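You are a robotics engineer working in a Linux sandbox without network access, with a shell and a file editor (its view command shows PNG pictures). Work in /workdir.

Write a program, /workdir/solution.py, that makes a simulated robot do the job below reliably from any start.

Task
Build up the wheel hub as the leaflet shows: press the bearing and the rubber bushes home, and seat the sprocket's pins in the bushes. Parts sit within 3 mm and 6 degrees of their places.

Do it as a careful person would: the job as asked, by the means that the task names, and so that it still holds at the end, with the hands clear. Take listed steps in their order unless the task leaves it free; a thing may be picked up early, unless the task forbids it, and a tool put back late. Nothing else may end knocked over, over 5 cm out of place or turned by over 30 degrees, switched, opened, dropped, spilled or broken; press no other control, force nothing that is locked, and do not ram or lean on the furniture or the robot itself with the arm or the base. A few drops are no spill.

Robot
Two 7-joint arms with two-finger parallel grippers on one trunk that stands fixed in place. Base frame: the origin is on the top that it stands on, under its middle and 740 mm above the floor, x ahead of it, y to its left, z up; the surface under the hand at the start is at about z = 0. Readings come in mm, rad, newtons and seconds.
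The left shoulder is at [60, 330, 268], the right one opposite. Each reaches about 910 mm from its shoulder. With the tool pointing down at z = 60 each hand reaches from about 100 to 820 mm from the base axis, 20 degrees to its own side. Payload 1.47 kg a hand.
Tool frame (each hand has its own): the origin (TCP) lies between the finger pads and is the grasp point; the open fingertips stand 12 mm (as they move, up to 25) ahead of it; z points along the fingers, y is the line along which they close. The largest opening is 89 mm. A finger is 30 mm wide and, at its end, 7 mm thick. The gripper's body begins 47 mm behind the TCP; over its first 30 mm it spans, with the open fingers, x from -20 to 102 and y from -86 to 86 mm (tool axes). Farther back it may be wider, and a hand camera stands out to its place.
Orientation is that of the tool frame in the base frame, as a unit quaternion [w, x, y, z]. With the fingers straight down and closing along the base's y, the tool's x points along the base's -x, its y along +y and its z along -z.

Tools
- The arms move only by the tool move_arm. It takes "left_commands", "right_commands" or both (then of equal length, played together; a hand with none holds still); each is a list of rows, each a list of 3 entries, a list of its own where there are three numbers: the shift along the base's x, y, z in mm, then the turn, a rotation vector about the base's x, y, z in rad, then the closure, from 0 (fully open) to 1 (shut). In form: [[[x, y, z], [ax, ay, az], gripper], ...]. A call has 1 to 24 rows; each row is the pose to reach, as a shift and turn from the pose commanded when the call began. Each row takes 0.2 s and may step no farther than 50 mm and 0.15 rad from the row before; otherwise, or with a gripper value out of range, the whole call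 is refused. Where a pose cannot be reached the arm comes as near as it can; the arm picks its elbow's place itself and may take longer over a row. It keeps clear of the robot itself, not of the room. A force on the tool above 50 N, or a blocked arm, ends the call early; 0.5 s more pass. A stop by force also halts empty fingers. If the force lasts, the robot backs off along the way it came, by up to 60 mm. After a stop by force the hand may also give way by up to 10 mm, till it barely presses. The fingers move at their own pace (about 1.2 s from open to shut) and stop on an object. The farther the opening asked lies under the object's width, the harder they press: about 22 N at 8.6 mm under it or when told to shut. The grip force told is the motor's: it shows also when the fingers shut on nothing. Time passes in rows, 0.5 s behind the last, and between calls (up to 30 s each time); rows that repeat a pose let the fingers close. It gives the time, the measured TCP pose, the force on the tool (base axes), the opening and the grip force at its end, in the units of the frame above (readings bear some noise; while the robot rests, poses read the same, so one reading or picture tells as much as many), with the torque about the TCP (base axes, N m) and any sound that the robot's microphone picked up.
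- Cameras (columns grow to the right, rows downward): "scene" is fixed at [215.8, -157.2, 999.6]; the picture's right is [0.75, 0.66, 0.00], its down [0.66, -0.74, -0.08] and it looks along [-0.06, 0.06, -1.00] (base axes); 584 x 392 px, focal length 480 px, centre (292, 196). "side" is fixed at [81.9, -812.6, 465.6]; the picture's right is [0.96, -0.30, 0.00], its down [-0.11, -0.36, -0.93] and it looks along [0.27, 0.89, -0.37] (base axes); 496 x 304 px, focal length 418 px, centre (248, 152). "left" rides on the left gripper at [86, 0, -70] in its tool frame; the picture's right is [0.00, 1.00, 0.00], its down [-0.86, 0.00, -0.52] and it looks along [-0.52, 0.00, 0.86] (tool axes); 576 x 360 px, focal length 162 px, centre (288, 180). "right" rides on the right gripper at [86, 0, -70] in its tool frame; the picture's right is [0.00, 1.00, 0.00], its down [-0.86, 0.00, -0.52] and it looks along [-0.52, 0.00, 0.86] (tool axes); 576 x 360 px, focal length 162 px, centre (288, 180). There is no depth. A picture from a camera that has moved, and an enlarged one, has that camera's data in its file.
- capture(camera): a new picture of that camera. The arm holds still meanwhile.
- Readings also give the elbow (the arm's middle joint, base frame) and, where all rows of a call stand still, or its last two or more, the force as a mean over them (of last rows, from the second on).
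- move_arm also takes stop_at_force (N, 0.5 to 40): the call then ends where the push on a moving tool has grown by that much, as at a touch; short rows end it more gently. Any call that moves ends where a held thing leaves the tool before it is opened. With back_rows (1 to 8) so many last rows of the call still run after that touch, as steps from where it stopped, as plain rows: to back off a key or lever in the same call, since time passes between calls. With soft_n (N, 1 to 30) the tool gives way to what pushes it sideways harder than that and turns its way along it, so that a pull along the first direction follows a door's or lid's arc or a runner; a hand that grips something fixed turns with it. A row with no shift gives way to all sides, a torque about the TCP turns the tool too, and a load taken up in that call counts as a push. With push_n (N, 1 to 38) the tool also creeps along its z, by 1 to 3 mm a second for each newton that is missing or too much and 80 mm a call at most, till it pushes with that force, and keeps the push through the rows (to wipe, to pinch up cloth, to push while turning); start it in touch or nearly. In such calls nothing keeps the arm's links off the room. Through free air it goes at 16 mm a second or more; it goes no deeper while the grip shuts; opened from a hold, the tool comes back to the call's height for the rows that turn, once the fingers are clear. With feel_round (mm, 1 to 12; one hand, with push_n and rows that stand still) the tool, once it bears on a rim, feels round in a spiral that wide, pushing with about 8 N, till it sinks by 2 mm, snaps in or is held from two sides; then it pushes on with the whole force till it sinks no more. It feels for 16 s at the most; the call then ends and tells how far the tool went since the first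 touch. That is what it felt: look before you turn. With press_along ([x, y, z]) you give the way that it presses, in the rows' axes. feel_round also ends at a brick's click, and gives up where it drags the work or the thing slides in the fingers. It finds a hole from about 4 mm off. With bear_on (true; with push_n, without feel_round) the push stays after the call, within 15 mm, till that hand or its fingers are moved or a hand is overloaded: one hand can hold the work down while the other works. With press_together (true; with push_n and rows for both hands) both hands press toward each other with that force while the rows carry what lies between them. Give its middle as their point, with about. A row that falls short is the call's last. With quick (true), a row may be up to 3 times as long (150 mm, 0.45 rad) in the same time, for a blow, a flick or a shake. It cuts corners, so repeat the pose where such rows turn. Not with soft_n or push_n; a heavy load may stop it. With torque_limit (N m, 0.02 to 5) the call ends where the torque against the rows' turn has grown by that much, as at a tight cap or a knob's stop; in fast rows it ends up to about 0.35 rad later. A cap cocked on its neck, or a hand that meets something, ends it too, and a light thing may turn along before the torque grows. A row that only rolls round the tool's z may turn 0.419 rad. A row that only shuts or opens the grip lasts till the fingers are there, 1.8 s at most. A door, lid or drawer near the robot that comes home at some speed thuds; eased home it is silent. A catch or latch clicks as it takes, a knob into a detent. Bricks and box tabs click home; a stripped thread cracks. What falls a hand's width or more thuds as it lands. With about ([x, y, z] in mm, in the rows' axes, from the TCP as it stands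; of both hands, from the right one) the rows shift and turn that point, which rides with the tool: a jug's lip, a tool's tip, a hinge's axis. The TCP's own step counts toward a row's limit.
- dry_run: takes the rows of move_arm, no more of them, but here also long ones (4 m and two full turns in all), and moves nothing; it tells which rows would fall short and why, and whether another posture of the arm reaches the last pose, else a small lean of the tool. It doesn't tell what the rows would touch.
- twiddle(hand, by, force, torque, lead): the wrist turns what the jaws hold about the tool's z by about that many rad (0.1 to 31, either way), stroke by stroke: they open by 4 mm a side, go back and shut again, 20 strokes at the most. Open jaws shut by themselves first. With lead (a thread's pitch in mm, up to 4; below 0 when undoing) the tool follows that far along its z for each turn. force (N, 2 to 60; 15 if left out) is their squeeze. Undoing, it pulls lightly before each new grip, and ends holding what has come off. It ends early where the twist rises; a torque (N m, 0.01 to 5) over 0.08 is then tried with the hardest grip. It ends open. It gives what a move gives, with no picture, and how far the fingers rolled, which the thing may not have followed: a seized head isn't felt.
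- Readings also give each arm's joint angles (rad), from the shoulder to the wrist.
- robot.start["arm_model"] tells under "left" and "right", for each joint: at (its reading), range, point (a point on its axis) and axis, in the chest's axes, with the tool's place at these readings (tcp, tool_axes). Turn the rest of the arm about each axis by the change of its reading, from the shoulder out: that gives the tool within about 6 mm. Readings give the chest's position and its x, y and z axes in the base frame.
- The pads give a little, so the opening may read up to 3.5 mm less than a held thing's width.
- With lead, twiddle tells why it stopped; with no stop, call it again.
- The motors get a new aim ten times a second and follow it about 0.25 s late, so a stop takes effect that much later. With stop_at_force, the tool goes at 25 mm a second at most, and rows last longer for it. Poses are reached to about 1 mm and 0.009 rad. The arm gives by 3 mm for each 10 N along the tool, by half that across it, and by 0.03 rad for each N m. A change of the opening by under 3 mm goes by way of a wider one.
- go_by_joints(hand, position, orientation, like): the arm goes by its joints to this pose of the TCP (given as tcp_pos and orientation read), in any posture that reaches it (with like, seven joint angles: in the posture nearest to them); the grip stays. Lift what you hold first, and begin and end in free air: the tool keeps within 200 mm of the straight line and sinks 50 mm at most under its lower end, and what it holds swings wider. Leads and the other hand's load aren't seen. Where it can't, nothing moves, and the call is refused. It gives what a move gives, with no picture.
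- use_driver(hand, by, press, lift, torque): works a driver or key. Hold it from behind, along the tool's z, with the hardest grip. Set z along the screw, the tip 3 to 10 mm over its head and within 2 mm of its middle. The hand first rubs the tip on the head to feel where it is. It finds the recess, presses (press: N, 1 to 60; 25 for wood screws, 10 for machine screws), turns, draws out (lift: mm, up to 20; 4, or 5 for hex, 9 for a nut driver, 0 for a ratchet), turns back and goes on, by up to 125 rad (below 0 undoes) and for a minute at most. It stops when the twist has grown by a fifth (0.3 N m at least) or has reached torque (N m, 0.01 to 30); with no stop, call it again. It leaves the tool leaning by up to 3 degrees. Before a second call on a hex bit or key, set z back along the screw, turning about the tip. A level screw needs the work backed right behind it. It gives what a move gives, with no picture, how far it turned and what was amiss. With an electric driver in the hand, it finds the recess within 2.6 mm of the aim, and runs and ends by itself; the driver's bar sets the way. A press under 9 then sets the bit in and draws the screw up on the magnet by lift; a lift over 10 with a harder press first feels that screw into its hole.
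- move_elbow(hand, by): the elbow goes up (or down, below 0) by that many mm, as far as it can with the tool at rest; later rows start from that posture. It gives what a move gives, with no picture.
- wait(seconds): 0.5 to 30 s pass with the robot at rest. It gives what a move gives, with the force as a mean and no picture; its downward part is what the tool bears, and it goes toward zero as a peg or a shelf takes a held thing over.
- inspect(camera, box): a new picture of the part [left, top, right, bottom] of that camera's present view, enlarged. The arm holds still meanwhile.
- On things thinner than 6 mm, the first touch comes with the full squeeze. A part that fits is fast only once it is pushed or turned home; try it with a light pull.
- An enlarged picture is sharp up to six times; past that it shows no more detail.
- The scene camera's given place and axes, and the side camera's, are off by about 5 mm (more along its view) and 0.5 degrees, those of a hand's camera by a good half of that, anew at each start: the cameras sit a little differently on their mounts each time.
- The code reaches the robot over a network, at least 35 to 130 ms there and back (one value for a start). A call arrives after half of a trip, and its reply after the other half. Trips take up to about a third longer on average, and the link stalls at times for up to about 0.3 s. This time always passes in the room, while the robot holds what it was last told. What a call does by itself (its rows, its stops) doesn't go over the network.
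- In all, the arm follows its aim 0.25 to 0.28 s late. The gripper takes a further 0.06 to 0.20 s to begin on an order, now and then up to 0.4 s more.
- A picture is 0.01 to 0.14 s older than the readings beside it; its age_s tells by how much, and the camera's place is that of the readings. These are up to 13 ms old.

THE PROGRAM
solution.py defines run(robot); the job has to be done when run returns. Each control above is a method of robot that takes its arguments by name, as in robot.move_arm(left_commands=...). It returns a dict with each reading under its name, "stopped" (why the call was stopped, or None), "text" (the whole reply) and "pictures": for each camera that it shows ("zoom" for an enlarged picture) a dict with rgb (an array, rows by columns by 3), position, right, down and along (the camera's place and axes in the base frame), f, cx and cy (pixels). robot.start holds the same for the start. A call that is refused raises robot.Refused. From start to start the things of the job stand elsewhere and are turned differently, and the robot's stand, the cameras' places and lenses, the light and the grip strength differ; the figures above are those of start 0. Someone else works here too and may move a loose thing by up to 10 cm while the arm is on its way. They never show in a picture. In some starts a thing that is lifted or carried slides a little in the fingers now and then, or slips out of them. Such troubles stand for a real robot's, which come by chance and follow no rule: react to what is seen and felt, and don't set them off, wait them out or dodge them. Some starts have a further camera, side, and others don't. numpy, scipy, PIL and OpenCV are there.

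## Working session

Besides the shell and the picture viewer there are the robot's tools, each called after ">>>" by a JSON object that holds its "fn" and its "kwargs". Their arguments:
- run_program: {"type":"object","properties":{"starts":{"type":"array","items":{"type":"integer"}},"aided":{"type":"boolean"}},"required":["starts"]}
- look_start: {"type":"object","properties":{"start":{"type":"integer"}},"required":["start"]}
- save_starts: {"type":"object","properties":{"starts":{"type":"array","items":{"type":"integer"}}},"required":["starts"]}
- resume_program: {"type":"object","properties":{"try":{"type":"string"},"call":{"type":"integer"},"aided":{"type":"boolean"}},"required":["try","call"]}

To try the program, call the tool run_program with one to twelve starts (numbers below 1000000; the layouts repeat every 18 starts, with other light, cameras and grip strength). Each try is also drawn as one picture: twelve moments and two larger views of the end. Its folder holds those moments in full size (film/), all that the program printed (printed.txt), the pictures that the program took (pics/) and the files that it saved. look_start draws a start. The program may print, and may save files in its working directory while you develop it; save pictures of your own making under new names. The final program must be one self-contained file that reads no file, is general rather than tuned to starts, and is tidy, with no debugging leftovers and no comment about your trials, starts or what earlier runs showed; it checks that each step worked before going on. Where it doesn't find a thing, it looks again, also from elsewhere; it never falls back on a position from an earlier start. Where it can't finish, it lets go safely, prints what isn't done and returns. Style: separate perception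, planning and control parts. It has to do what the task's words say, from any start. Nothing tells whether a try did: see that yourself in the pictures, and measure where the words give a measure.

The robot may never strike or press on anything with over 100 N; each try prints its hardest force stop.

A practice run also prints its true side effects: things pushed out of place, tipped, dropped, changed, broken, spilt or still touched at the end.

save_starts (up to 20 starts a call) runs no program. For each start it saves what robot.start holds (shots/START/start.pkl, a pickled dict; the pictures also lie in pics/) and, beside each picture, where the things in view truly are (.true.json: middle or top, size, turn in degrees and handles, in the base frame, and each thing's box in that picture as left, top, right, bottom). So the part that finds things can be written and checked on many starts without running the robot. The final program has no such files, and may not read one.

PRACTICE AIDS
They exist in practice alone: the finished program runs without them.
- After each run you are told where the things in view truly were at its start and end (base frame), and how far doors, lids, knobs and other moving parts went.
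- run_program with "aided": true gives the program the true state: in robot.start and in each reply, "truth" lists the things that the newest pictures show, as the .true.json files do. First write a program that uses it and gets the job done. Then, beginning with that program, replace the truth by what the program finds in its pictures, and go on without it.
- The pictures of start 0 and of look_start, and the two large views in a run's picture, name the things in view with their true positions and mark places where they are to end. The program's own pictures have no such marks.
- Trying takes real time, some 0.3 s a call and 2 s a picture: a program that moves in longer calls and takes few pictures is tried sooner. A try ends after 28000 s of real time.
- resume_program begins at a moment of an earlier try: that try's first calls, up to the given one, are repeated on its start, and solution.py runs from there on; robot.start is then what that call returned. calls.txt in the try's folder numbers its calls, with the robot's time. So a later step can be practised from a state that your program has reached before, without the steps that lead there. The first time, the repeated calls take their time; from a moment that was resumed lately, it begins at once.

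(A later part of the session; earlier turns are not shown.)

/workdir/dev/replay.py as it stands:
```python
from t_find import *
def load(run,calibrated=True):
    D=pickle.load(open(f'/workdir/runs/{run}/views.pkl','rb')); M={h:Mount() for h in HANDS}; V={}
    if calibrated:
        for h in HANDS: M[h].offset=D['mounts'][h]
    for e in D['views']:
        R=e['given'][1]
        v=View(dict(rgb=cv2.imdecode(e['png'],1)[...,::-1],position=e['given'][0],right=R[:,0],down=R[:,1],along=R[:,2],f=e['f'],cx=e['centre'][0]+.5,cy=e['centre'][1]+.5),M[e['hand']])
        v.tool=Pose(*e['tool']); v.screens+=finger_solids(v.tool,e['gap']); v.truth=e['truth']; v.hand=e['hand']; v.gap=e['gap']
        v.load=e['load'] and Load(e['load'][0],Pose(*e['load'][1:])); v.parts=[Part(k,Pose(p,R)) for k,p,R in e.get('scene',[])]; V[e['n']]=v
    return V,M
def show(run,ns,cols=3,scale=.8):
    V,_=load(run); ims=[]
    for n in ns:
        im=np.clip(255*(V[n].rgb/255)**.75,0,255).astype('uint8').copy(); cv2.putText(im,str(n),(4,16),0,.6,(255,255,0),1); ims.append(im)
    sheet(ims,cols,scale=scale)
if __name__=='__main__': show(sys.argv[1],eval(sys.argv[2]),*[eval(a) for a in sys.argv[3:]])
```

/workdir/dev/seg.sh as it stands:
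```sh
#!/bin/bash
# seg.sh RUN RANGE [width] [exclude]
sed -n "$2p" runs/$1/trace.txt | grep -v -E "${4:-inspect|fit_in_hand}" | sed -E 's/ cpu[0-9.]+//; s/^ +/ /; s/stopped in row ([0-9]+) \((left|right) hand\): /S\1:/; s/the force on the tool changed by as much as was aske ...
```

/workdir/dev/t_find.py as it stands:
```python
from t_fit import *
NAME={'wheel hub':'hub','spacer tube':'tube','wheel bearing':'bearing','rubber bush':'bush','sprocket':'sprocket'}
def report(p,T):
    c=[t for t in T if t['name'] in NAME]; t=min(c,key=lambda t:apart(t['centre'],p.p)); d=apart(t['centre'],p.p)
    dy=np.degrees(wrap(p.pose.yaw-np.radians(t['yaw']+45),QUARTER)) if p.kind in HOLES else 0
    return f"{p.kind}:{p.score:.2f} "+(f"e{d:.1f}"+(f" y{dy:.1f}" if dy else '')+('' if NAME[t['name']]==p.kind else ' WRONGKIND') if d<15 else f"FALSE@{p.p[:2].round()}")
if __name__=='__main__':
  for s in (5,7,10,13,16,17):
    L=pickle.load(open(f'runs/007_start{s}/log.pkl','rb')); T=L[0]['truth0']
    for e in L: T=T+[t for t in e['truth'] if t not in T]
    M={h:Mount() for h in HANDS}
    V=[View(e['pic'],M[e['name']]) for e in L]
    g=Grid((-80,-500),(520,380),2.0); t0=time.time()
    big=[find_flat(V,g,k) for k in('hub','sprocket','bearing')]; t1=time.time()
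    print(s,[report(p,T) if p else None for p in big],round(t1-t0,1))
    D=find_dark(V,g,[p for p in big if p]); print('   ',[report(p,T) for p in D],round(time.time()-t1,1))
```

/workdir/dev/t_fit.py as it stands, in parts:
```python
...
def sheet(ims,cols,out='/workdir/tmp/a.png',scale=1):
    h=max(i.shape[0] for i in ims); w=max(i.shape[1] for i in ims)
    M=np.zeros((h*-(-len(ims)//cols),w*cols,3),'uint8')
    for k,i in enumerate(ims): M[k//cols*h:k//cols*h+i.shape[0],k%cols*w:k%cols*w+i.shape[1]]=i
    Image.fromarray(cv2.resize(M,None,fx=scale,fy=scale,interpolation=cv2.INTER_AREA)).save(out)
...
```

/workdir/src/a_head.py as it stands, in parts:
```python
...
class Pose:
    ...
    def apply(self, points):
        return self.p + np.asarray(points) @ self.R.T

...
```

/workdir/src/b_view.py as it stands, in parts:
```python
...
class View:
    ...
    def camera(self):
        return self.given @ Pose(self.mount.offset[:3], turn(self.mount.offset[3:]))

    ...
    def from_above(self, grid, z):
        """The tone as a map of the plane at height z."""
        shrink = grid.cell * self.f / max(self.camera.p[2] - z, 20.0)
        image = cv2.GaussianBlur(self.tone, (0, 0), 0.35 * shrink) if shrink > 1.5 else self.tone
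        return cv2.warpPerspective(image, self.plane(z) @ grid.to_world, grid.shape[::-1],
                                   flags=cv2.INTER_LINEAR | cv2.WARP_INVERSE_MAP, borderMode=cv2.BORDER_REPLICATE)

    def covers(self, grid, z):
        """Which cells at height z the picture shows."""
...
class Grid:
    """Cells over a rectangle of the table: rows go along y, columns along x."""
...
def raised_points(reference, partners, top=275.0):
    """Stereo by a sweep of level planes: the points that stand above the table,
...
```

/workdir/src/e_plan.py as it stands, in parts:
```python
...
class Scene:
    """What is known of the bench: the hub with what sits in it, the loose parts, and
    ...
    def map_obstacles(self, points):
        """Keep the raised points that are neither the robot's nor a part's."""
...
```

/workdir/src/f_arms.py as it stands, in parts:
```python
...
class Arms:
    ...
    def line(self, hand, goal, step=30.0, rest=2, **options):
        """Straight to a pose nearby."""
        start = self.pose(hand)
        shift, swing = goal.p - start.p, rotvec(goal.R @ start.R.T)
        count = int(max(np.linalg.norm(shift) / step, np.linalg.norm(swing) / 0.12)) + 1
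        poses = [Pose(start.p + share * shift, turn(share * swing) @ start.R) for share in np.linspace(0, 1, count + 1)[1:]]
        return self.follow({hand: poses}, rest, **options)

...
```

```bash
cd /workdir && dev/seg.sh 014_start0 146,222 175 "inspect|#[0-9]+ t[0-9.]+ [0-9]+ +l .* r |move_elbow|first_in" | cut -c1-175 | grep -v "^ route" | tail -52
```

```text
 !! Dropped('test drop of tube at z67, 170 from hub')
 !! Dropped('test drop of tube at z67, 170 from hub')
 !! Dropped('test drop of tube at z67, 170 from hub')
do_step 0
 bring tube 0
 gather tube
 survey
 #73 t148.6 7 r [109.8 -28.7 340. ] F[ 0. 0.2 -0.4] gap0.1 j7 0.9 el492,0.7 
 locate_hub
 -> True 
 -> 12 views [<bearing [270.9 195.7 5. ] lean0.0 yaw0.0 s0.91 true[271.0, 196.0, 5.0] tilt0>, <bush [161.3 36.8 11. ] lean0.0 yaw0.0 s0.87 true[162.0, 37.0, 11.0] tilt0>, <spr
 pick <tube [109. -28. 17.] lean0.0 yaw0.0 s0.77 true[110.0, -28.0, 17.0] tilt0> <tube [0. 0. 1.] lean0.0 yaw0.0 s0.00 true[110.0, -28.0, 17.0] tilt0>
 #99 t199.0 22 r [ 260.6 -588.8 359.1] F[-0.5 0.3 0.2] gap89.0 j7 -0.8 el534,-0.5 
 -> Way(2.0 left Aim([109. -28. 46.7] 0 0) 40) 
 travel left Aim([109. -28. 96.7] 0 0) 39.9
 #102 t205.4 22 l [109.6 -29.5 329.1] F[-0.4 -0.7 -0.1] gap39.4 j7 0.6 el422,0.9 
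 #103 t207.7 9 l [109.4 -28.8 96.1] F[ 0.2 0.1 -0.1] gap39.4 j7 0.5 el336,1.4 
 confirm View <tube [109. -28. 17.] lean0.0 yaw0.0 s0.77 true[110.0, -28.0, 17.0] tilt0>
 -> <tube [110.6 -27.5 17. ] lean0.0 yaw0.0 s0.85 true[110.0, -28.0, 17.0] tilt0> 
 #105 t209.2 4 l [110.3 -27.2 81.8] F[-0.2 0.6 0.3] gap39.4 j7 0.5 el333,1.4 
 #106 t211.8 10 {'saf': 6} l [109.9 -27.5 46.9] F[-0.3 -0.2 0. ] gap39.4 j7 0.5 el320,1.5 
 #107 t213.0 3 l [111.2 -27.6 47. ] F[ 0. -0.2 -0.1] gap39.4 j7 0.5 el322,1.5 
 #108 t214.5 2 l [111.4 -27.6 45.7] F[-0.2 0.1 0.1] gap17.8 j7 0.5 el324,1.5 
 #109 t215.9 4 l [110.4 -27.1 97. ] F[ 0.7 -0.3 -0.3] gap17.8 j7 0.5 el336,1.4 
 hover left <tube [0. 0. 1.] lean0.0 yaw0.0 s0.00 true[110.0, -28.0, 17.0] tilt0>
 -> Way(0.3 left Aim([278.6 -41.9 82.2] 0 0) 30) 
 travel left Aim([278.6 -41.9 131. ] 0 0)
 #111 t219.5 12 l [279.3 -40.6 130.5] F[-0.5 0.8 -0.9] gap17.8 j7 0.3 el448,1.5 
 see_hub left
 -> View <hub [279.2 -41.1 28. ] lean0.0 yaw41.0 s0.96 true[279.0, -41.0, 28.0] tilt0 yaw41>
 see_load left
 fit_in_hand View <tube [278.8 -40.4 100.5] lean0.6 yaw89.9 s0.00 true[279.0, -41.0, 101.0] tilt0>
 -> <tube [279. -40.3 101.7] lean0.6 yaw89.9 s0.79 true[279.0, -41.0, 101.0] tilt0> 
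 -> None inhand [-0.5 -0.1 28.8]
 -> True 
 insert left <tube [0. 0. 1.] lean0.0 yaw0.0 s0.00 true[279.0, -41.0, 101.0] tilt0>
 #114 t221.2 4 l [279. -41.7 108.8] F[ 0.5 -0.2 -1. ] gap17.8 j7 0.3 el442,1.5 
 #115 t222.1 2 l [278.9 -41.7 107.7] F[ 0.3 0.3 -0.9] gap17.8 j7 0.3 el445,1.5 
 #116 t223.1 2 l [280.4 -41.8 107.4] F[-0.2 -0.2 -0.4] gap17.8 j7 0.3 el448,1.5 
 #117 t224.1 2 l [279.6 -41. 107.2] F[ 0.3 -0.6 -0.5] gap17.8 j7 0.3 el442,1.5 
 #118 t227.4 14 {'saf': 3} l [279.4 -41.7 83. ] F[1.6 0.3 0.1] gap17.8 j7 0.3 el439,1.6 
 see_hub left
 -> View <hub [279.2 -41.3 28. ] lean0.0 yaw41.0 s0.95 true[279.0, -41.0, 28.0] tilt0 yaw41>
```

```bash
cd /workdir && dev/seg.sh 014_start0 466,560 200 "inspect|first_in" | cut -c1-190
```

```text
 -> 12 views [<sprocket [ 311.9 -244.4 21. ] lean0.0 yaw55.3 s0.90 true[313.0, -244.0, 21.0] tilt0 yaw55>, <bush [154.2 -25. 11. ] lean0.0 yaw0.0 s0.86 true[155.0, -25.0, 11.0] tilt0>, <bush
 find_strays bush [14.0] 14
 -> [<bush [263.9 70.7 11.2] lean88.3 yaw28.3 s0.76 true[265.0, 71.0, 10.0] tilt90>, <bush [514.5 369.7 25.4] lean88.3 yaw89.7 s0.45 true[265.0, 71.0, 10.0] tilt90>, <bush [514.1 336.9 26.3]
 examine bush [263.9 70.7 11.2]
 look_round [263.9 70.7 11.2] 140
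 #251 t447.3 22 r [ 260.8 -590.8 359.9] F[ 0.2 -0.4 0.7] gap89.0 j7 -1.1 el552,-0.1 
 #252 t448.1 move_elbow {'hand': 'right', 'by': 150} [-0.815, -0.499, -0.072, 2.131, -0.037, 1.51, -1.077] [-5.4, -265.7, 552.1] [260.7, -590.7, 360.0] None
 travel left Aim([281.2 80.7 140. ] -150 0) 89.0
 route 4 z399 room 30
 #253 t452.2 17 l [279.8 82.5 140.3] F[-0.1 0. -0.4] gap88.8 j7 -2.0 el558,0.6 
 travel left Aim([246.6 80.7 140. ] -30 0) 89.0
 route 4 z140 room 30
 #255 t456.9 20 l [246.7 80.3 139.2] F[0.7 0.8 0.6] gap88.8 j7 -0.1 el515,0.9 
 travel left Aim([253.9 53.4 140. ] 60 0) 89.0
 route 4 z140 room 30
 #257 t460.9 17 l [254.5 53.1 140. ] F[-0.1 -0.4 -0.1] gap88.8 j7 1.3 el464,1.2 
 -> 3 views 
 find_strays bush [8.0, 14.0, 21.0, 29.0, 52.0, 60.0, 67.0, 74.0]
 -> [<bush [194.6 -12.1 50.9] lean67.3 yaw18.0 s0.54 true[155.0, -25.0, 11.0] tilt0>, <bush [250. -8.6 56.1] lean83.5 yaw51.5 s0.46 true[251.0, -67.0, 51.0] tilt0>] 
 examine bush [278.2 -42.1 28. ]
 look_round [278.2 -42.1 28. ] 140
 travel left Aim([297.5 -36.9 140. ] -165 0) 89.0
 route 4 z140 room 30
 #259 t470.0 22 l [285.3 -10.9 140.1] F[ 0.8 0.1 -0.1] gap88.8 j7 -0.9 el559,1.1 
 #260 t473.0 12 l [297.7 -36.6 141.1] F[-0.2 0.1 -0.2] gap88.8 j7 -1.9 el560,1.1 
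 travel left Aim([268.2 -24.8 140. ] -60 0) 89.0
 route 4 z141 room 30
 #262 t477.4 19 l [267.8 -25.4 140.2] F[-0.1 -0.8 -0.6] gap88.8 j7 -0.2 el558,1.2 
 travel left Aim([264. -56.2 140. ] 45 0) 89.0
 route 4 z140 room 30
 #264 t481.7 18 l [264.1 -55.4 139.9] F[0.4 0. 0.5] gap88.8 j7 1.4 el514,1.6 
 -> 3 views 
 fit_seated <bush [304.1 -70.3 51. ] lean0.0 yaw41.1 s0.00 true[251.0, -67.0, 51.0] tilt0>
 fit_seated <bush [307.8 -16.6 51. ] lean0.0 yaw41.1 s0.00 true[251.0, -67.0, 51.0] tilt0>
 fit_seated <bush [254.2 -13. 51. ] lean0.0 yaw41.1 s0.00 true[251.0, -67.0, 51.0] tilt0>
 find_strays bush [8.0, 14.0, 21.0, 29.0, 52.0, 60.0, 67.0, 74.0]
 -> [] 
 examine bush [514.5 369.7 25.4]
 look_round [514.5 369.7 25.4] 140
 travel left Aim([519.6 389. 170. ] -105 0) 89.0
 route 6 z170 room 26
 #266 t493.5 22 l [190.3 116.7 169.4] F[ 0.5 0.7 -0.1] gap88.8 j7 -0.5 el500,0.4 
 #267 t497.9 19 l [517.2 388. 170.1] F[-0.4 0.2 0.3] gap88.8 j7 -2.0 el558,-0.4 
 travel left Aim([494.5 369.7 140. ] 0 0) 89.0
 route 4 z170 room 19
 #269 t502.4 19 l [495.3 370.2 139.4] F[-0.5 0.6 -0.1] gap88.8 j7 -0.1 el560,-0.4 
 travel left Aim([524.5 352.4 140. ] 120 0) 89.0
 route 4 z170 room 8
 #271 t507.6 22 l [525.6 352.2 140. ] F[-0.8 -0.2 1.4] gap89.5 j7 2.0 el551,-0.3 
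 -> 3 views 
 find_strays bush [8.0, 14.0, 21.0, 29.0, 52.0, 60.0, 67.0, 74.0]
 -> [<bush [620.1 442.1 20.5] lean58.6 yaw2.4 s0.85 true[265.0, 71.0, 10.0] tilt90>, <bush [613.8 440.2 26.6] lean46.5 yaw89.8 s0.77 true[265.0, 71.0, 10.0] tilt90>, <bush [606.1 282.7 10.6]
 look_round [620.1 442.1 20.5] 140
 travel left Aim([620.1 462.1 140. ] -90 0) 89.0
 route 4 z170 room 21
 #273 t515.9 22 l [594.7 433.2 170.5] F[-1.4 0.5 1.2] gap88.8 j7 -0.8 el534,-0.2 
 #274 t518.9 12 l [627.9 466. 168.7] F[-14.5 0.1 35.3] gap87.4 j7 -1.8 el523,-0.1 
 !! Setback('the left arm fell short')
 !! Setback('the left arm fell short')
 !! Setback('the left arm fell short')
 !! Setback('the left arm fell short')
 !! Setback('the left arm fell short')
 !! Setback('the left arm fell short')
do_step 3
 bring bush 3
 gather bush
 survey
 #275 t520.5 5 l [621.1 462.9 310.6] F[ 0.6 0. -0.6] gap88.7 j7 -1.8 el503,-0.1 
 #276 t525.4 22 l [460.4 142.8 340.9] F[-0.4 -0.2 0.6] gap88.7 j7 -2.2 el566,0.3 r [ 459. -212.5 340.5] F[ 0.2 -0.1 0.1] gap89.0 j7 -2.4 el565,0.3 
 #277 t526.3 move_elbow {'hand': 'left', 'by': 150} [0.154, -0.126, 0.262, 1.85, 0.031, 1.419, -2.208] [72.3, 316.0, 565.7] [460.4, 142.8, 340.9] None
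 #278 t527.1 move_elbow {'hand': 'right', 'by': 150} [-0.023, -0.222, 0.271, 1.944, 0.061, 1.412, -2.384] [44.8, -316.2, 564.9] [458.9, -212.6, 340.5] None
 #279 t528.5 4 l [459.2 143. 340. ] F[ 0.4 0.5 -0.7] gap88.7 j7 -2.2 el566,0.3 r [ 459.9 -213.3 339.3] F[ 0.8 -0.7 0.1] gap89.0 j7 -2.4 el564,0.3 
 #282 t530.2 5 l [409.2 144.2 337.8] F[-0.7 0.4 -0.1] gap88.7 j7 -2.2 el563,0.3 r [ 408.5 -210.8 339.3] F[-0.8 0.3 -0.4] gap89.0 j7 -2.4 el556,0.3 
 #285 t531.9 5 l [409. 191.7 341.4] F[-0.4 0.6 -1.2] gap88.7 j7 -2.3 el560,0.2 r [ 409.5 -265.2 341.1] F[ 0. -0.1 0.1] gap89.0 j7 -2.5 el558,0.2 
 #288 t534.6 10 l [148.2 142.6 342.3] F[0. 0.9 0.2] gap88.7 j7 -2.0 el455,0.4 r [ 150.4 -172.5 339.2] F[-0.8 -0.2 0.1] gap89.0 j7 -2.2 el424,0.4 
 #289 t535.9 move_elbow {'hand': 'left', 'by': 150} [0.885, -0.942, 0.129, 2.421, 0.108, 1.662, -1.649] [-74.4, 487.6, 482.6] [148.4, 142.5, 342.0] None
 #290 t537.2 move_elbow {'hand': 'right', 'by': 150} [0.717, -1.045, 0.161, 2.463, 0.138, 1.721, -1.798] [-117.8, -471.0, 458.6] [150.6, -172.4, 339.0] None
 #291 t538.6 4 l [149.2 143.5 339.6] F[ 0. 0.7 -0.2] gap88.7 j7 -1.7 el480,0.1 r [ 149.3 -173.4 340.3] F[0.6 1. 0.3] gap89.0 j7 -1.8 el459,0.2 
```

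```bash
cd /workdir && grep -n -E "TESTDROP|!!|fell short|dry " runs/014_start8/trace.txt | sed -E 's/ +/ /g' | uniq -f1 | cut -c1-150 | head -40; grep -E -A1 "find_strays" runs/014_start8/trace.txt | grep -E -- "->" | sed -E 's/^ +//; s/yaw[0-9.]+ //g; s/ +/ /g' | cut -c1-210
```

```text
97: TESTDROP tube [268.9 46.1 67. ] hubdist 164
98: !! Dropped('test drop of tube at z67, 164 from hub')
202: #115 dry right hand would fall short: row 1 (row 1: the arm would meet the other arm; short by 19.0 mm and 0.0 rad; another posture of the arm re
203: #116 dry right hand would fall short: row 1 (row 1: the arm would meet the other arm; short by 19.0 mm and 0.0 rad; another posture of the arm re
204: #117 dry right hand would fall short: row 1 (row 1: the arm would meet the other arm; short by 19.0 mm and 0.0 rad; another posture of the arm re
205: #118 dry right hand would fall short: row 1 (row 1: the arm would meet the other arm; short by 19.0 mm and 0.0 rad; another posture of the arm re
206: #119 dry right hand would fall short: row 1 (row 1: the arm would meet the other arm; short by 19.0 mm and 0.0 rad; another posture of the arm re
207: #120 dry right hand would fall short: row 1 (row 1: the arm would meet the other arm; short by 19.0 mm and 0.0 rad; another posture of the arm re
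208: #121 dry right hand would fall short: row 1 (row 1: the arm would meet the other arm; short by 19.0 mm and 0.0 rad; another posture of the arm re
209: #122 dry right hand would fall short: row 1 (row 1: the arm would meet the other arm; short by 19.0 mm and 0.0 rad; another posture of the arm re
210: #123 dry right hand would fall short: row 1 (row 1: the arm would meet the other arm; short by 19.0 mm and 0.0 rad; another posture of the arm re
211: #124 dry right hand would fall short: row 1 (row 1: the arm would meet the other arm; short by 19.0 mm and 0.0 rad; another posture of the arm re
212: #125 dry right hand would fall short: row 1 (row 1: the arm would meet the other arm; short by 19.0 mm and 0.0 rad; another posture of the arm re
213: #126 dry right hand would fall short: row 1 (row 1: the arm would meet the other arm; short by 19.0 mm and 0.0 rad; another posture of the arm re
314: TESTDROP bush [201.1 -49.4 95. ] hubdist 57
315: !! Dropped('test drop of bush at z95, 57 from hub')
436: !! Setback("the fingers didn't close on the bush")
495: !! Dropped('the bush slipped out of the left hand')
631: TESTDROP bush [179.8 -75.9 73. ] hubdist 38
632: !! Dropped('test drop of bush at z73, 38 from hub')
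677: !! Setback('the right arm was stopped on its way')
761: !! Setback('neither hand can take the bush')
861: TESTDROP bush [159.4 -26.4 95. ] hubdist 38
862: !! Dropped('test drop of bush at z95, 38 from hub')
1037: TESTDROP sprocket [ 225.3 -198.7 111. ] hubdist 159
1038: !! Dropped('test drop of sprocket at z111, 159 from hub')
1078: #596 dry right hand would fall short: row 4 (row 4: joint 5, 6 at its end (1 is at the shoulder); short by 26.0 mm and 0.454 rad; another postur
1079: #597 dry right hand would fall short: row 4 (row 4: joint 5, 6 at its end (1 is at the shoulder); short by 30.0 mm and 0.611 rad; another postur
1080: #598 dry right hand would fall short: row 4 (row 4: joint 5, 6 at its end (1 is at the shoulder); short by 19.0 mm and 0.279 rad; another postur
1081: #599 dry right hand would fall short: row 4, 5 (row 4: joint 5, 6 at its end (1 is at the shoulder); short by 12.0 mm and 0.279 rad; another pos
1082: #600 dry right hand would fall short: row 3 (row 3: joint 5, 6 at its end (1 is at the shoulder); short by 10.0 mm and 0.14 rad; another posture
1083: #601 dry right hand would fall short: row 4, 5, 6 (row 4: joint 5, 6 at its end (1 is at the shoulder); short by 16.0 mm and 0.384 rad; another 
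-> [<bush [ 545.7 -449.6 19. ] lean35.6 s0.71 true[256.0, -80.0, 11.0] tilt0>, <bush [ 377.1 -378.8 21.4] lean27.7 s0.50 true[256.0, -80.0, 11.0] tilt0>, <bush [514.5 371.3 26.1] lean87.1 s0.42 true[256.0, -80.
-> [<bush [ 384.9 -513. 17.1] lean10.3 s0.36 true[256.0, -80.0, 11.0] tilt0>, <bush [513.9 307.5 28.1] lean68.2 s0.34 true[256.0, -80.0, 11.0] tilt0>, <bush [ -7.2 -297.8 24.4] lean75.6 s0.31 true[130.0, -97.0,
-> [<bush [ 29. -22. 55.8] lean53.6 s0.73 true[110.0, -47.0, 51.0] tilt0>, <bush [180.2 -73.9 61.5] lean32.7 s0.72 true[180.0, -74.0, 61.0] tilt32>, <bush [32.8 18.1 57. ] lean52.2 s0.60 true[110.0, -47.0, 51.0
-> [<bush [38.7 -6.3 59.8] lean51.5 s0.75 true[110.0, -47.0, 51.0] tilt0>, <bush [ 25.5 -20.9 47.6] lean66.2 s0.57 true[110.0, -47.0, 51.0] tilt0>, <bush [30.6 25.4 53.5] lean77.5 s0.55 true[110.0, -47.0, 51.0]
-> [<bush [ 289.5 -270.3 9.4] lean88.5 s0.45 true[256.0, -80.0, 11.0] tilt0>, <bush [ -92. -349.2 19.9] lean80.2 s0.31 true[130.0, -97.0, 51.0] tilt0>] cpu13.7
-> [<bush [180.1 -73.8 61.6] lean32.8 s0.72 true[180.0, -74.0, 61.0] tilt32>, <bush [35.2 23.2 57.7] lean76.9 s0.52 true[110.0, -47.0, 51.0] tilt0>, <bush [161.6 -23. 56.3] lean71.5 s0.40 true[180.0, -74.0, 61.
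-> [<bush [303.4 -39.5 10.1] lean88.1 s0.62 true[304.0, -39.0, 10.0] tilt90>, <bush [ -7.6 303.2 16.2] lean57.7 s0.44 true[110.0, -47.0, 51.0] tilt0>, <bush [516.2 353.1 22.5] lean68.4 s0.43 true[304.0, -39.0, 
-> [<bush [303.7 -38.9 10.1] lean89.5 s0.87 true[304.0, -39.0, 10.0] tilt90>, <bush [184.6 -77.8 66.9] lean59.3 s0.60 true[180.0, -76.0, 51.0] tilt0>, <bush [ 242.7 -147.3 67.4] lean88.4 s0.44 true[180.0, -76.0
```

```bash
cd /workdir && X="inspect|first_in|move_elbow|route| r \[.* r \[|l \[.* r \[|fit_in_hand"; dev/seg.sh 014_start8 414,437 170 "$X"; echo; dev/seg.sh 014_start8 476,496 170 "$X"; echo; dev/seg.sh 014_start8 664,677 230 "$X"; echo;  dev/seg.sh 014_start8 745,761 200 "$X"; grep -n "50 N\|above" runs/014_start8/trace.txt | cut -c1-50
```

```text
 -> <bush [109.7 -46.8 51.4] lean0.0 yaw67.2 s0.97 true[110.0, -47.0, 51.0] tilt0> 
 -> True 
 -> True 
do_step 3
 bring bush 3
 pick <bush [215.7 148.8 11. ] lean0.0 yaw0.0 s0.80 true[216.0, 149.0, 11.0] tilt0> <bush [ 0. 38. 23.] lean0.0 yaw0.0 s0.00 true[110.0, -47.0, 51.0] tilt0>
 -> Way(0.4 left Aim([215.7 148.8 35.7] -45 0) 44) 
 travel left Aim([215.7 148.8 85.7] -45 0) 43.9
 #232 t354.5 11 l [215.1 150.8 86.6] F[ 0.4 -0.1 -0.1] gap43.5 j7 -0.0 el536,0.2 
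 confirm View <bush [215.7 148.8 11. ] lean0.0 yaw0.0 s0.80 true[216.0, 149.0, 11.0] tilt0>
 -> <bush [216.2 148.9 11. ] lean0.0 yaw0.0 s0.86 true[216.0, 149.0, 11.0] tilt0> 
 #234 t356.0 4 l [216.8 147.5 69.8] F[0.5 0.8 0. ] gap43.5 j7 -0.0 el547,0.2 
 #235 t357.0 2 l [216.8 147.5 69.9] F[0.1 0.4 0. ] gap43.5 j7 -0.0 el548,0.2 
 #236 t357.9 2 l [216.1 148.8 71. ] F[ 1.2 -0.3 0.2] gap43.5 j7 -0.0 el548,0.2 
 #237 t360.5 10 {'saf': 6} l [216.6 149.6 35.2] F[ 0.5 0.4 -0.1] gap43.5 j7 -0.0 el562,0.2 
 #238 t361.7 3 l [216.6 149.7 35.1] F[ 0.1 0.1 -0.2] gap43.5 j7 -0.0 el559,0.2 
 #239 t363.3 2 l [216.6 149.7 35.1] F[ 0.1 -0.2 0.5] gap0.0 j7 -0.0 el559,0.2 
 #240 t365.1 2 l [216.6 149.7 35.1] F[-1.8 -0.2 0. ] gap43.4 j7 -0.0 el559,0.2 
 #241 t366.4 4 l [214.8 147.8 86. ] F[ 0.7 0. -0.2] gap43.4 j7 -0.0 el541,0.2 
 !! Setback("the fingers didn't close on the bush")
 !! Setback("the fingers didn't close on the bush")

 travel left Aim([259.9 184.5 85.7] -60 0) 43.9
 #270 t428.4 22 l [259.7 183.7 85. ] F[-0.8 0.1 -0.2] gap43.9 j7 -0.7 el537,0.5 
 #271 t429.4 2 l [260. 183.5 85.4] F[-0.5 0.4 -0.3] gap43.9 j7 -0.7 el537,0.4 
 confirm View <bush [259.9 184.5 11. ] lean0.0 yaw0.0 s0.81 true[261.0, 184.0, 11.0] tilt0>
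 -> <bush [260.8 183.7 11. ] lean0.0 yaw0.0 s0.85 true[261.0, 184.0, 11.0] tilt0> 
 #273 t430.9 4 l [259.3 183.9 71.2] F[-0.6 -0.6 0.2] gap43.9 j7 -0.7 el545,0.5 
 #274 t431.9 2 l [259.9 183.6 71. ] F[ 0.8 -0.4 0.2] gap43.9 j7 -0.7 el546,0.5 
 #275 t434.5 10 {'saf': 6} l [261.2 184. 34.8] F[ 0.2 -0.5 -0.2] gap43.9 j7 -0.6 el560,0.5 
 #276 t435.6 3 l [260.6 183.4 36.1] F[ 0.8 0.4 -0.3] gap43.9 j7 -0.7 el559,0.5 
 #277 t437.2 2 l [260.6 183.4 36.1] F[-0.7 0.3 0.2] gap22.3 j7 -0.7 el559,0.5 
 #278 t438.6 4 l [260.7 185.2 86.3] F[0.2 0.3 0.1] gap20.5 j7 -0.7 el541,0.4 
 hover left <bush [ 0. 38. 23.] lean0.0 yaw0.0 s0.00 true[110.0, -47.0, 51.0] tilt0>
 -> Way(0.4 left Aim([130.2 -97. 82.2] -60 -0) 34) 
 travel left Aim([130.2 -97. 120.1] -60 -0)
 #280 t441.0 18 l [220.7 97.3 120.2] F[-0.1 0. -0.2] gap0.1 j7 -0.4 el539,0.6 S8:the held thing left the tool; the commanded pose is now the measured one
 !! Dropped('the bush slipped out of the left hand')
 !! Dropped('the bush slipped out of the left hand')

 locate_hub
 -> True 
 -> 12 views [<sprocket [ 238.6 -247.4 21. ] lean0.0 yaw83.5 s0.91 true[239.0, -247.0, 21.0] tilt0 yaw84>, <bush [255.2 -80. 11. ] lean0.0 yaw0.0 s0.80 true[256.0, -80.0, 11.0] tilt0>, <hub [143.9 -61.4 28. ] lean0.0 yaw67.4 s0.85
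 find_strays bush [14.0] 14
 -> [<bush [ 545.7 -449.6 19. ] lean35.6 yaw68.7 s0.71 true[256.0, -80.0, 11.0] tilt0>, <bush [ 377.1 -378.8 21.4] lean27.7 yaw0.0 s0.50 true[256.0, -80.0, 11.0] tilt0>, <bush [514.5 371.3 26.1] lean87.1 yaw50.4 s0.42 true[256.0, 
 examine bush [ 545.7 -449.6 19. ]
 look_round [ 545.7 -449.6 19. ] 140
 #378 t609.3 22 l [259.5 591.5 361.2] F[-0.8 -0.3 -0.9] gap89.0 j7 -0.8 el536,-0.5 
 travel right Aim([ 545.7 -469.6 140. ] 90 0) 89.0
 #380 t613.9 20 r [ 546. -471.2 248.3] F[-1. 0.4 -0.1] gap88.9 j7 -1.3 el468,1.7 S16:the force on the tool passed its limit at 50 N (the readings are from after the stop); the commanded pose is now the m
 !! Setback('the right arm was stopped on its way')

 #418 t709.1 14 r [ 44.7 -14. 169.9] F[-0.6 0.1 0.1] gap88.9 j7 -1.8 el538,2.5 
 travel right Aim([ 39. -39.3 170. ] 120 0) 89.0
 #420 t714.4 22 r [ 38. -40.2 168.8] F[-0.2 -0.9 -0.2] gap88.9 j7 -0.2 el533,2.7 
 #421 t715.3 2 r [ 38.4 -39.9 169. ] F[ 0. 0.1 -0.5] gap88.9 j7 -0.2 el533,2.7 
 travel right Aim([ 34.1 -41.3 210. ] 105 0) 89.0
 #423 t717.4 7 r [ 34.9 -40.3 211.4] F[-0.5 -1.5 0.1] gap88.9 j7 0.1 el528,2.7 
 -> 3 views 
 find_strays bush [8.0, 14.0, 21.0, 29.0, 52.0, 60.0, 67.0, 74.0]
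 -> [<bush [38.7 -6.3 59.8] lean51.5 yaw58.1 s0.75 true[110.0, -47.0, 51.0] tilt0>, <bush [ 25.5 -20.9 47.6] lean66.2 yaw12.4 s0.57 true[110.0, -47.0, 51.0] tilt0>, <bush [30.6 25.4 53.5] lean77.5 yaw
 pick <bush [38.7 -6.3 59.8] lean51.5 yaw58.1 s0.75 true[110.0, -47.0, 51.0] tilt0> <bush [-38. 0. 23.] lean0.0 yaw0.0 s0.00 true[110.0, -47.0, 51.0] tilt0>
 !! Setback('neither hand can take the bush')
676:            #380 t613.9 20  r [ 546.  -471.2  
```

```bash
cd /workdir && cat > dev/t_cloud.py <<'E'
from replay import *
def survey_views(V,first=0):
    ns=sorted(V)[first:first+12]; W=[V[n] for n in ns]; st=[]
    for g in (0,6):
        for h in (0,1): st.append((W[g+2+h],[W[g+h],W[g+4+h]]))
    return W,st
if __name__=='__main__':
  ims=[]
  for run in sys.argv[1:]:
    V,M=load(run); W,st=survey_views(V)
    sc=Scene(); sc.map_obstacles(np.concatenate([r.camera.apply(raised_points(r,p)) for r,p in st]))
    g=Grid((-200,-700),(750,600),2.0)
    tot=0;cnt=0
    for r,p in st:
        c=r.covers(g,0)[...,None]; tot=tot+r.from_above(g,0)*c; cnt=cnt+c
    im=((np.exp(tot/np.maximum(cnt,1))-20).clip(0,255)).astype('uint8').copy()
    for q in sc.cloud[np.argsort(sc.cloud[:,2])]:
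        col=cv2.applyColorMap(np.uint8([[min(255,q[2])]]),cv2.COLORMAP_JET)[0,0,::-1].tolist()
        cv2.circle(im,tuple(((q[:2]-g.low)/2).astype(int).tolist()),1,col,-1)
    for x in range(0,701,100): cv2.putText(im,str(x),(int((x+200)/2)-10,12),0,.35,(255,255,255)); cv2.line(im,(int((x+200)/2),15),(int((x+200)/2),22),(255,255,255))
    for y in range(-600,601,100): cv2.putText(im,str(y),(0,int((y+700)/2)+3),0,.35,(255,255,255))
    ims.append(im)
  sheet(ims,len(ims),scale=1)
E
python3 dev/t_cloud.py 014_start0 014_start8 011_start6; python3 - <<'E'
import json,glob
for s in (0,8,6,10,13):
    T={}
    for f in glob.glob(f'/workdir/shots/{s}/pics/*.true.json'):
        d=json.load(open(f)); d=d if isinstance(d,list) else d.get('things',d)
        for t in d:
            if t.get('size') and t['size'][2]>100: T[t['name']]=(t['centre'],t['size'],t['yaw'])
    print(s,T)
E
```

```text
0 {'wheel hub leaflet': ([519.0, 25.0, 133.0], [420.0, 193.0, 265.0], -84.0), 'rusty spring': ([415.0, 285.0, 59.0], [36.0, 34.0, 118.0], -90.0), 'new spring': ([385.0, 370.0, 59.0], [36.0, 34.0, 118.0], -90.0), 'carburettor leaflet': ([464.0, -540.0, 133.0], [420.0, 193.0, 265.0], -90.0)}
8 {'wheel hub leaflet': ([563.0, 5.0, 133.0], [420.0, 193.0, 265.0], -104.0), 'rusty spring': ([415.0, 285.0, 59.0], [36.0, 34.0, 118.0], -90.0), 'carburettor leaflet': ([464.0, -540.0, 133.0], [420.0, 193.0, 265.0], -90.0), 'new spring': ([385.0, 370.0, 59.0], [36.0, 34.0, 118.0], -90.0)}
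6 {'wheel hub leaflet': ([559.0, -45.0, 133.0], [420.0, 193.0, 265.0], -82.0), 'rusty spring': ([415.0, 235.0, 59.0], [36.0, 34.0, 118.0], -90.0), 'new spring': ([385.0, 320.0, 59.0], [36.0, 34.0, 118.0], -90.0), 'carburettor leaflet': ([464.0, -590.0, 133.0], [420.0, 193.0, 265.0], -90.0)}
10 {'wheel hub leaflet': ([456.0, -227.0, 133.0], [420.0, 193.0, 265.0], -92.0), 'carburettor leaflet': ([414.0, -690.0, 133.0], [420.0, 193.0, 265.0], -90.0), 'rusty spring': ([365.0, 135.0, 59.0], [36.0, 34.0, 118.0], -90.0), 'new spring': ([335.0, 220.0, 59.0], [36.0, 34.0, 118.0], -90.0)}
13 {'carburettor leaflet': ([464.0, -640.0, 133.0], [420.0, 193.0, 265.0], -90.0), 'wheel hub leaflet': ([568.0, -152.0, 133.0], [420.0, 193.0, 265.0], -91.0), 'rusty spring': ([415.0, 185.0, 59.0], [36.0, 34.0, 118.0], -90.0)}
```

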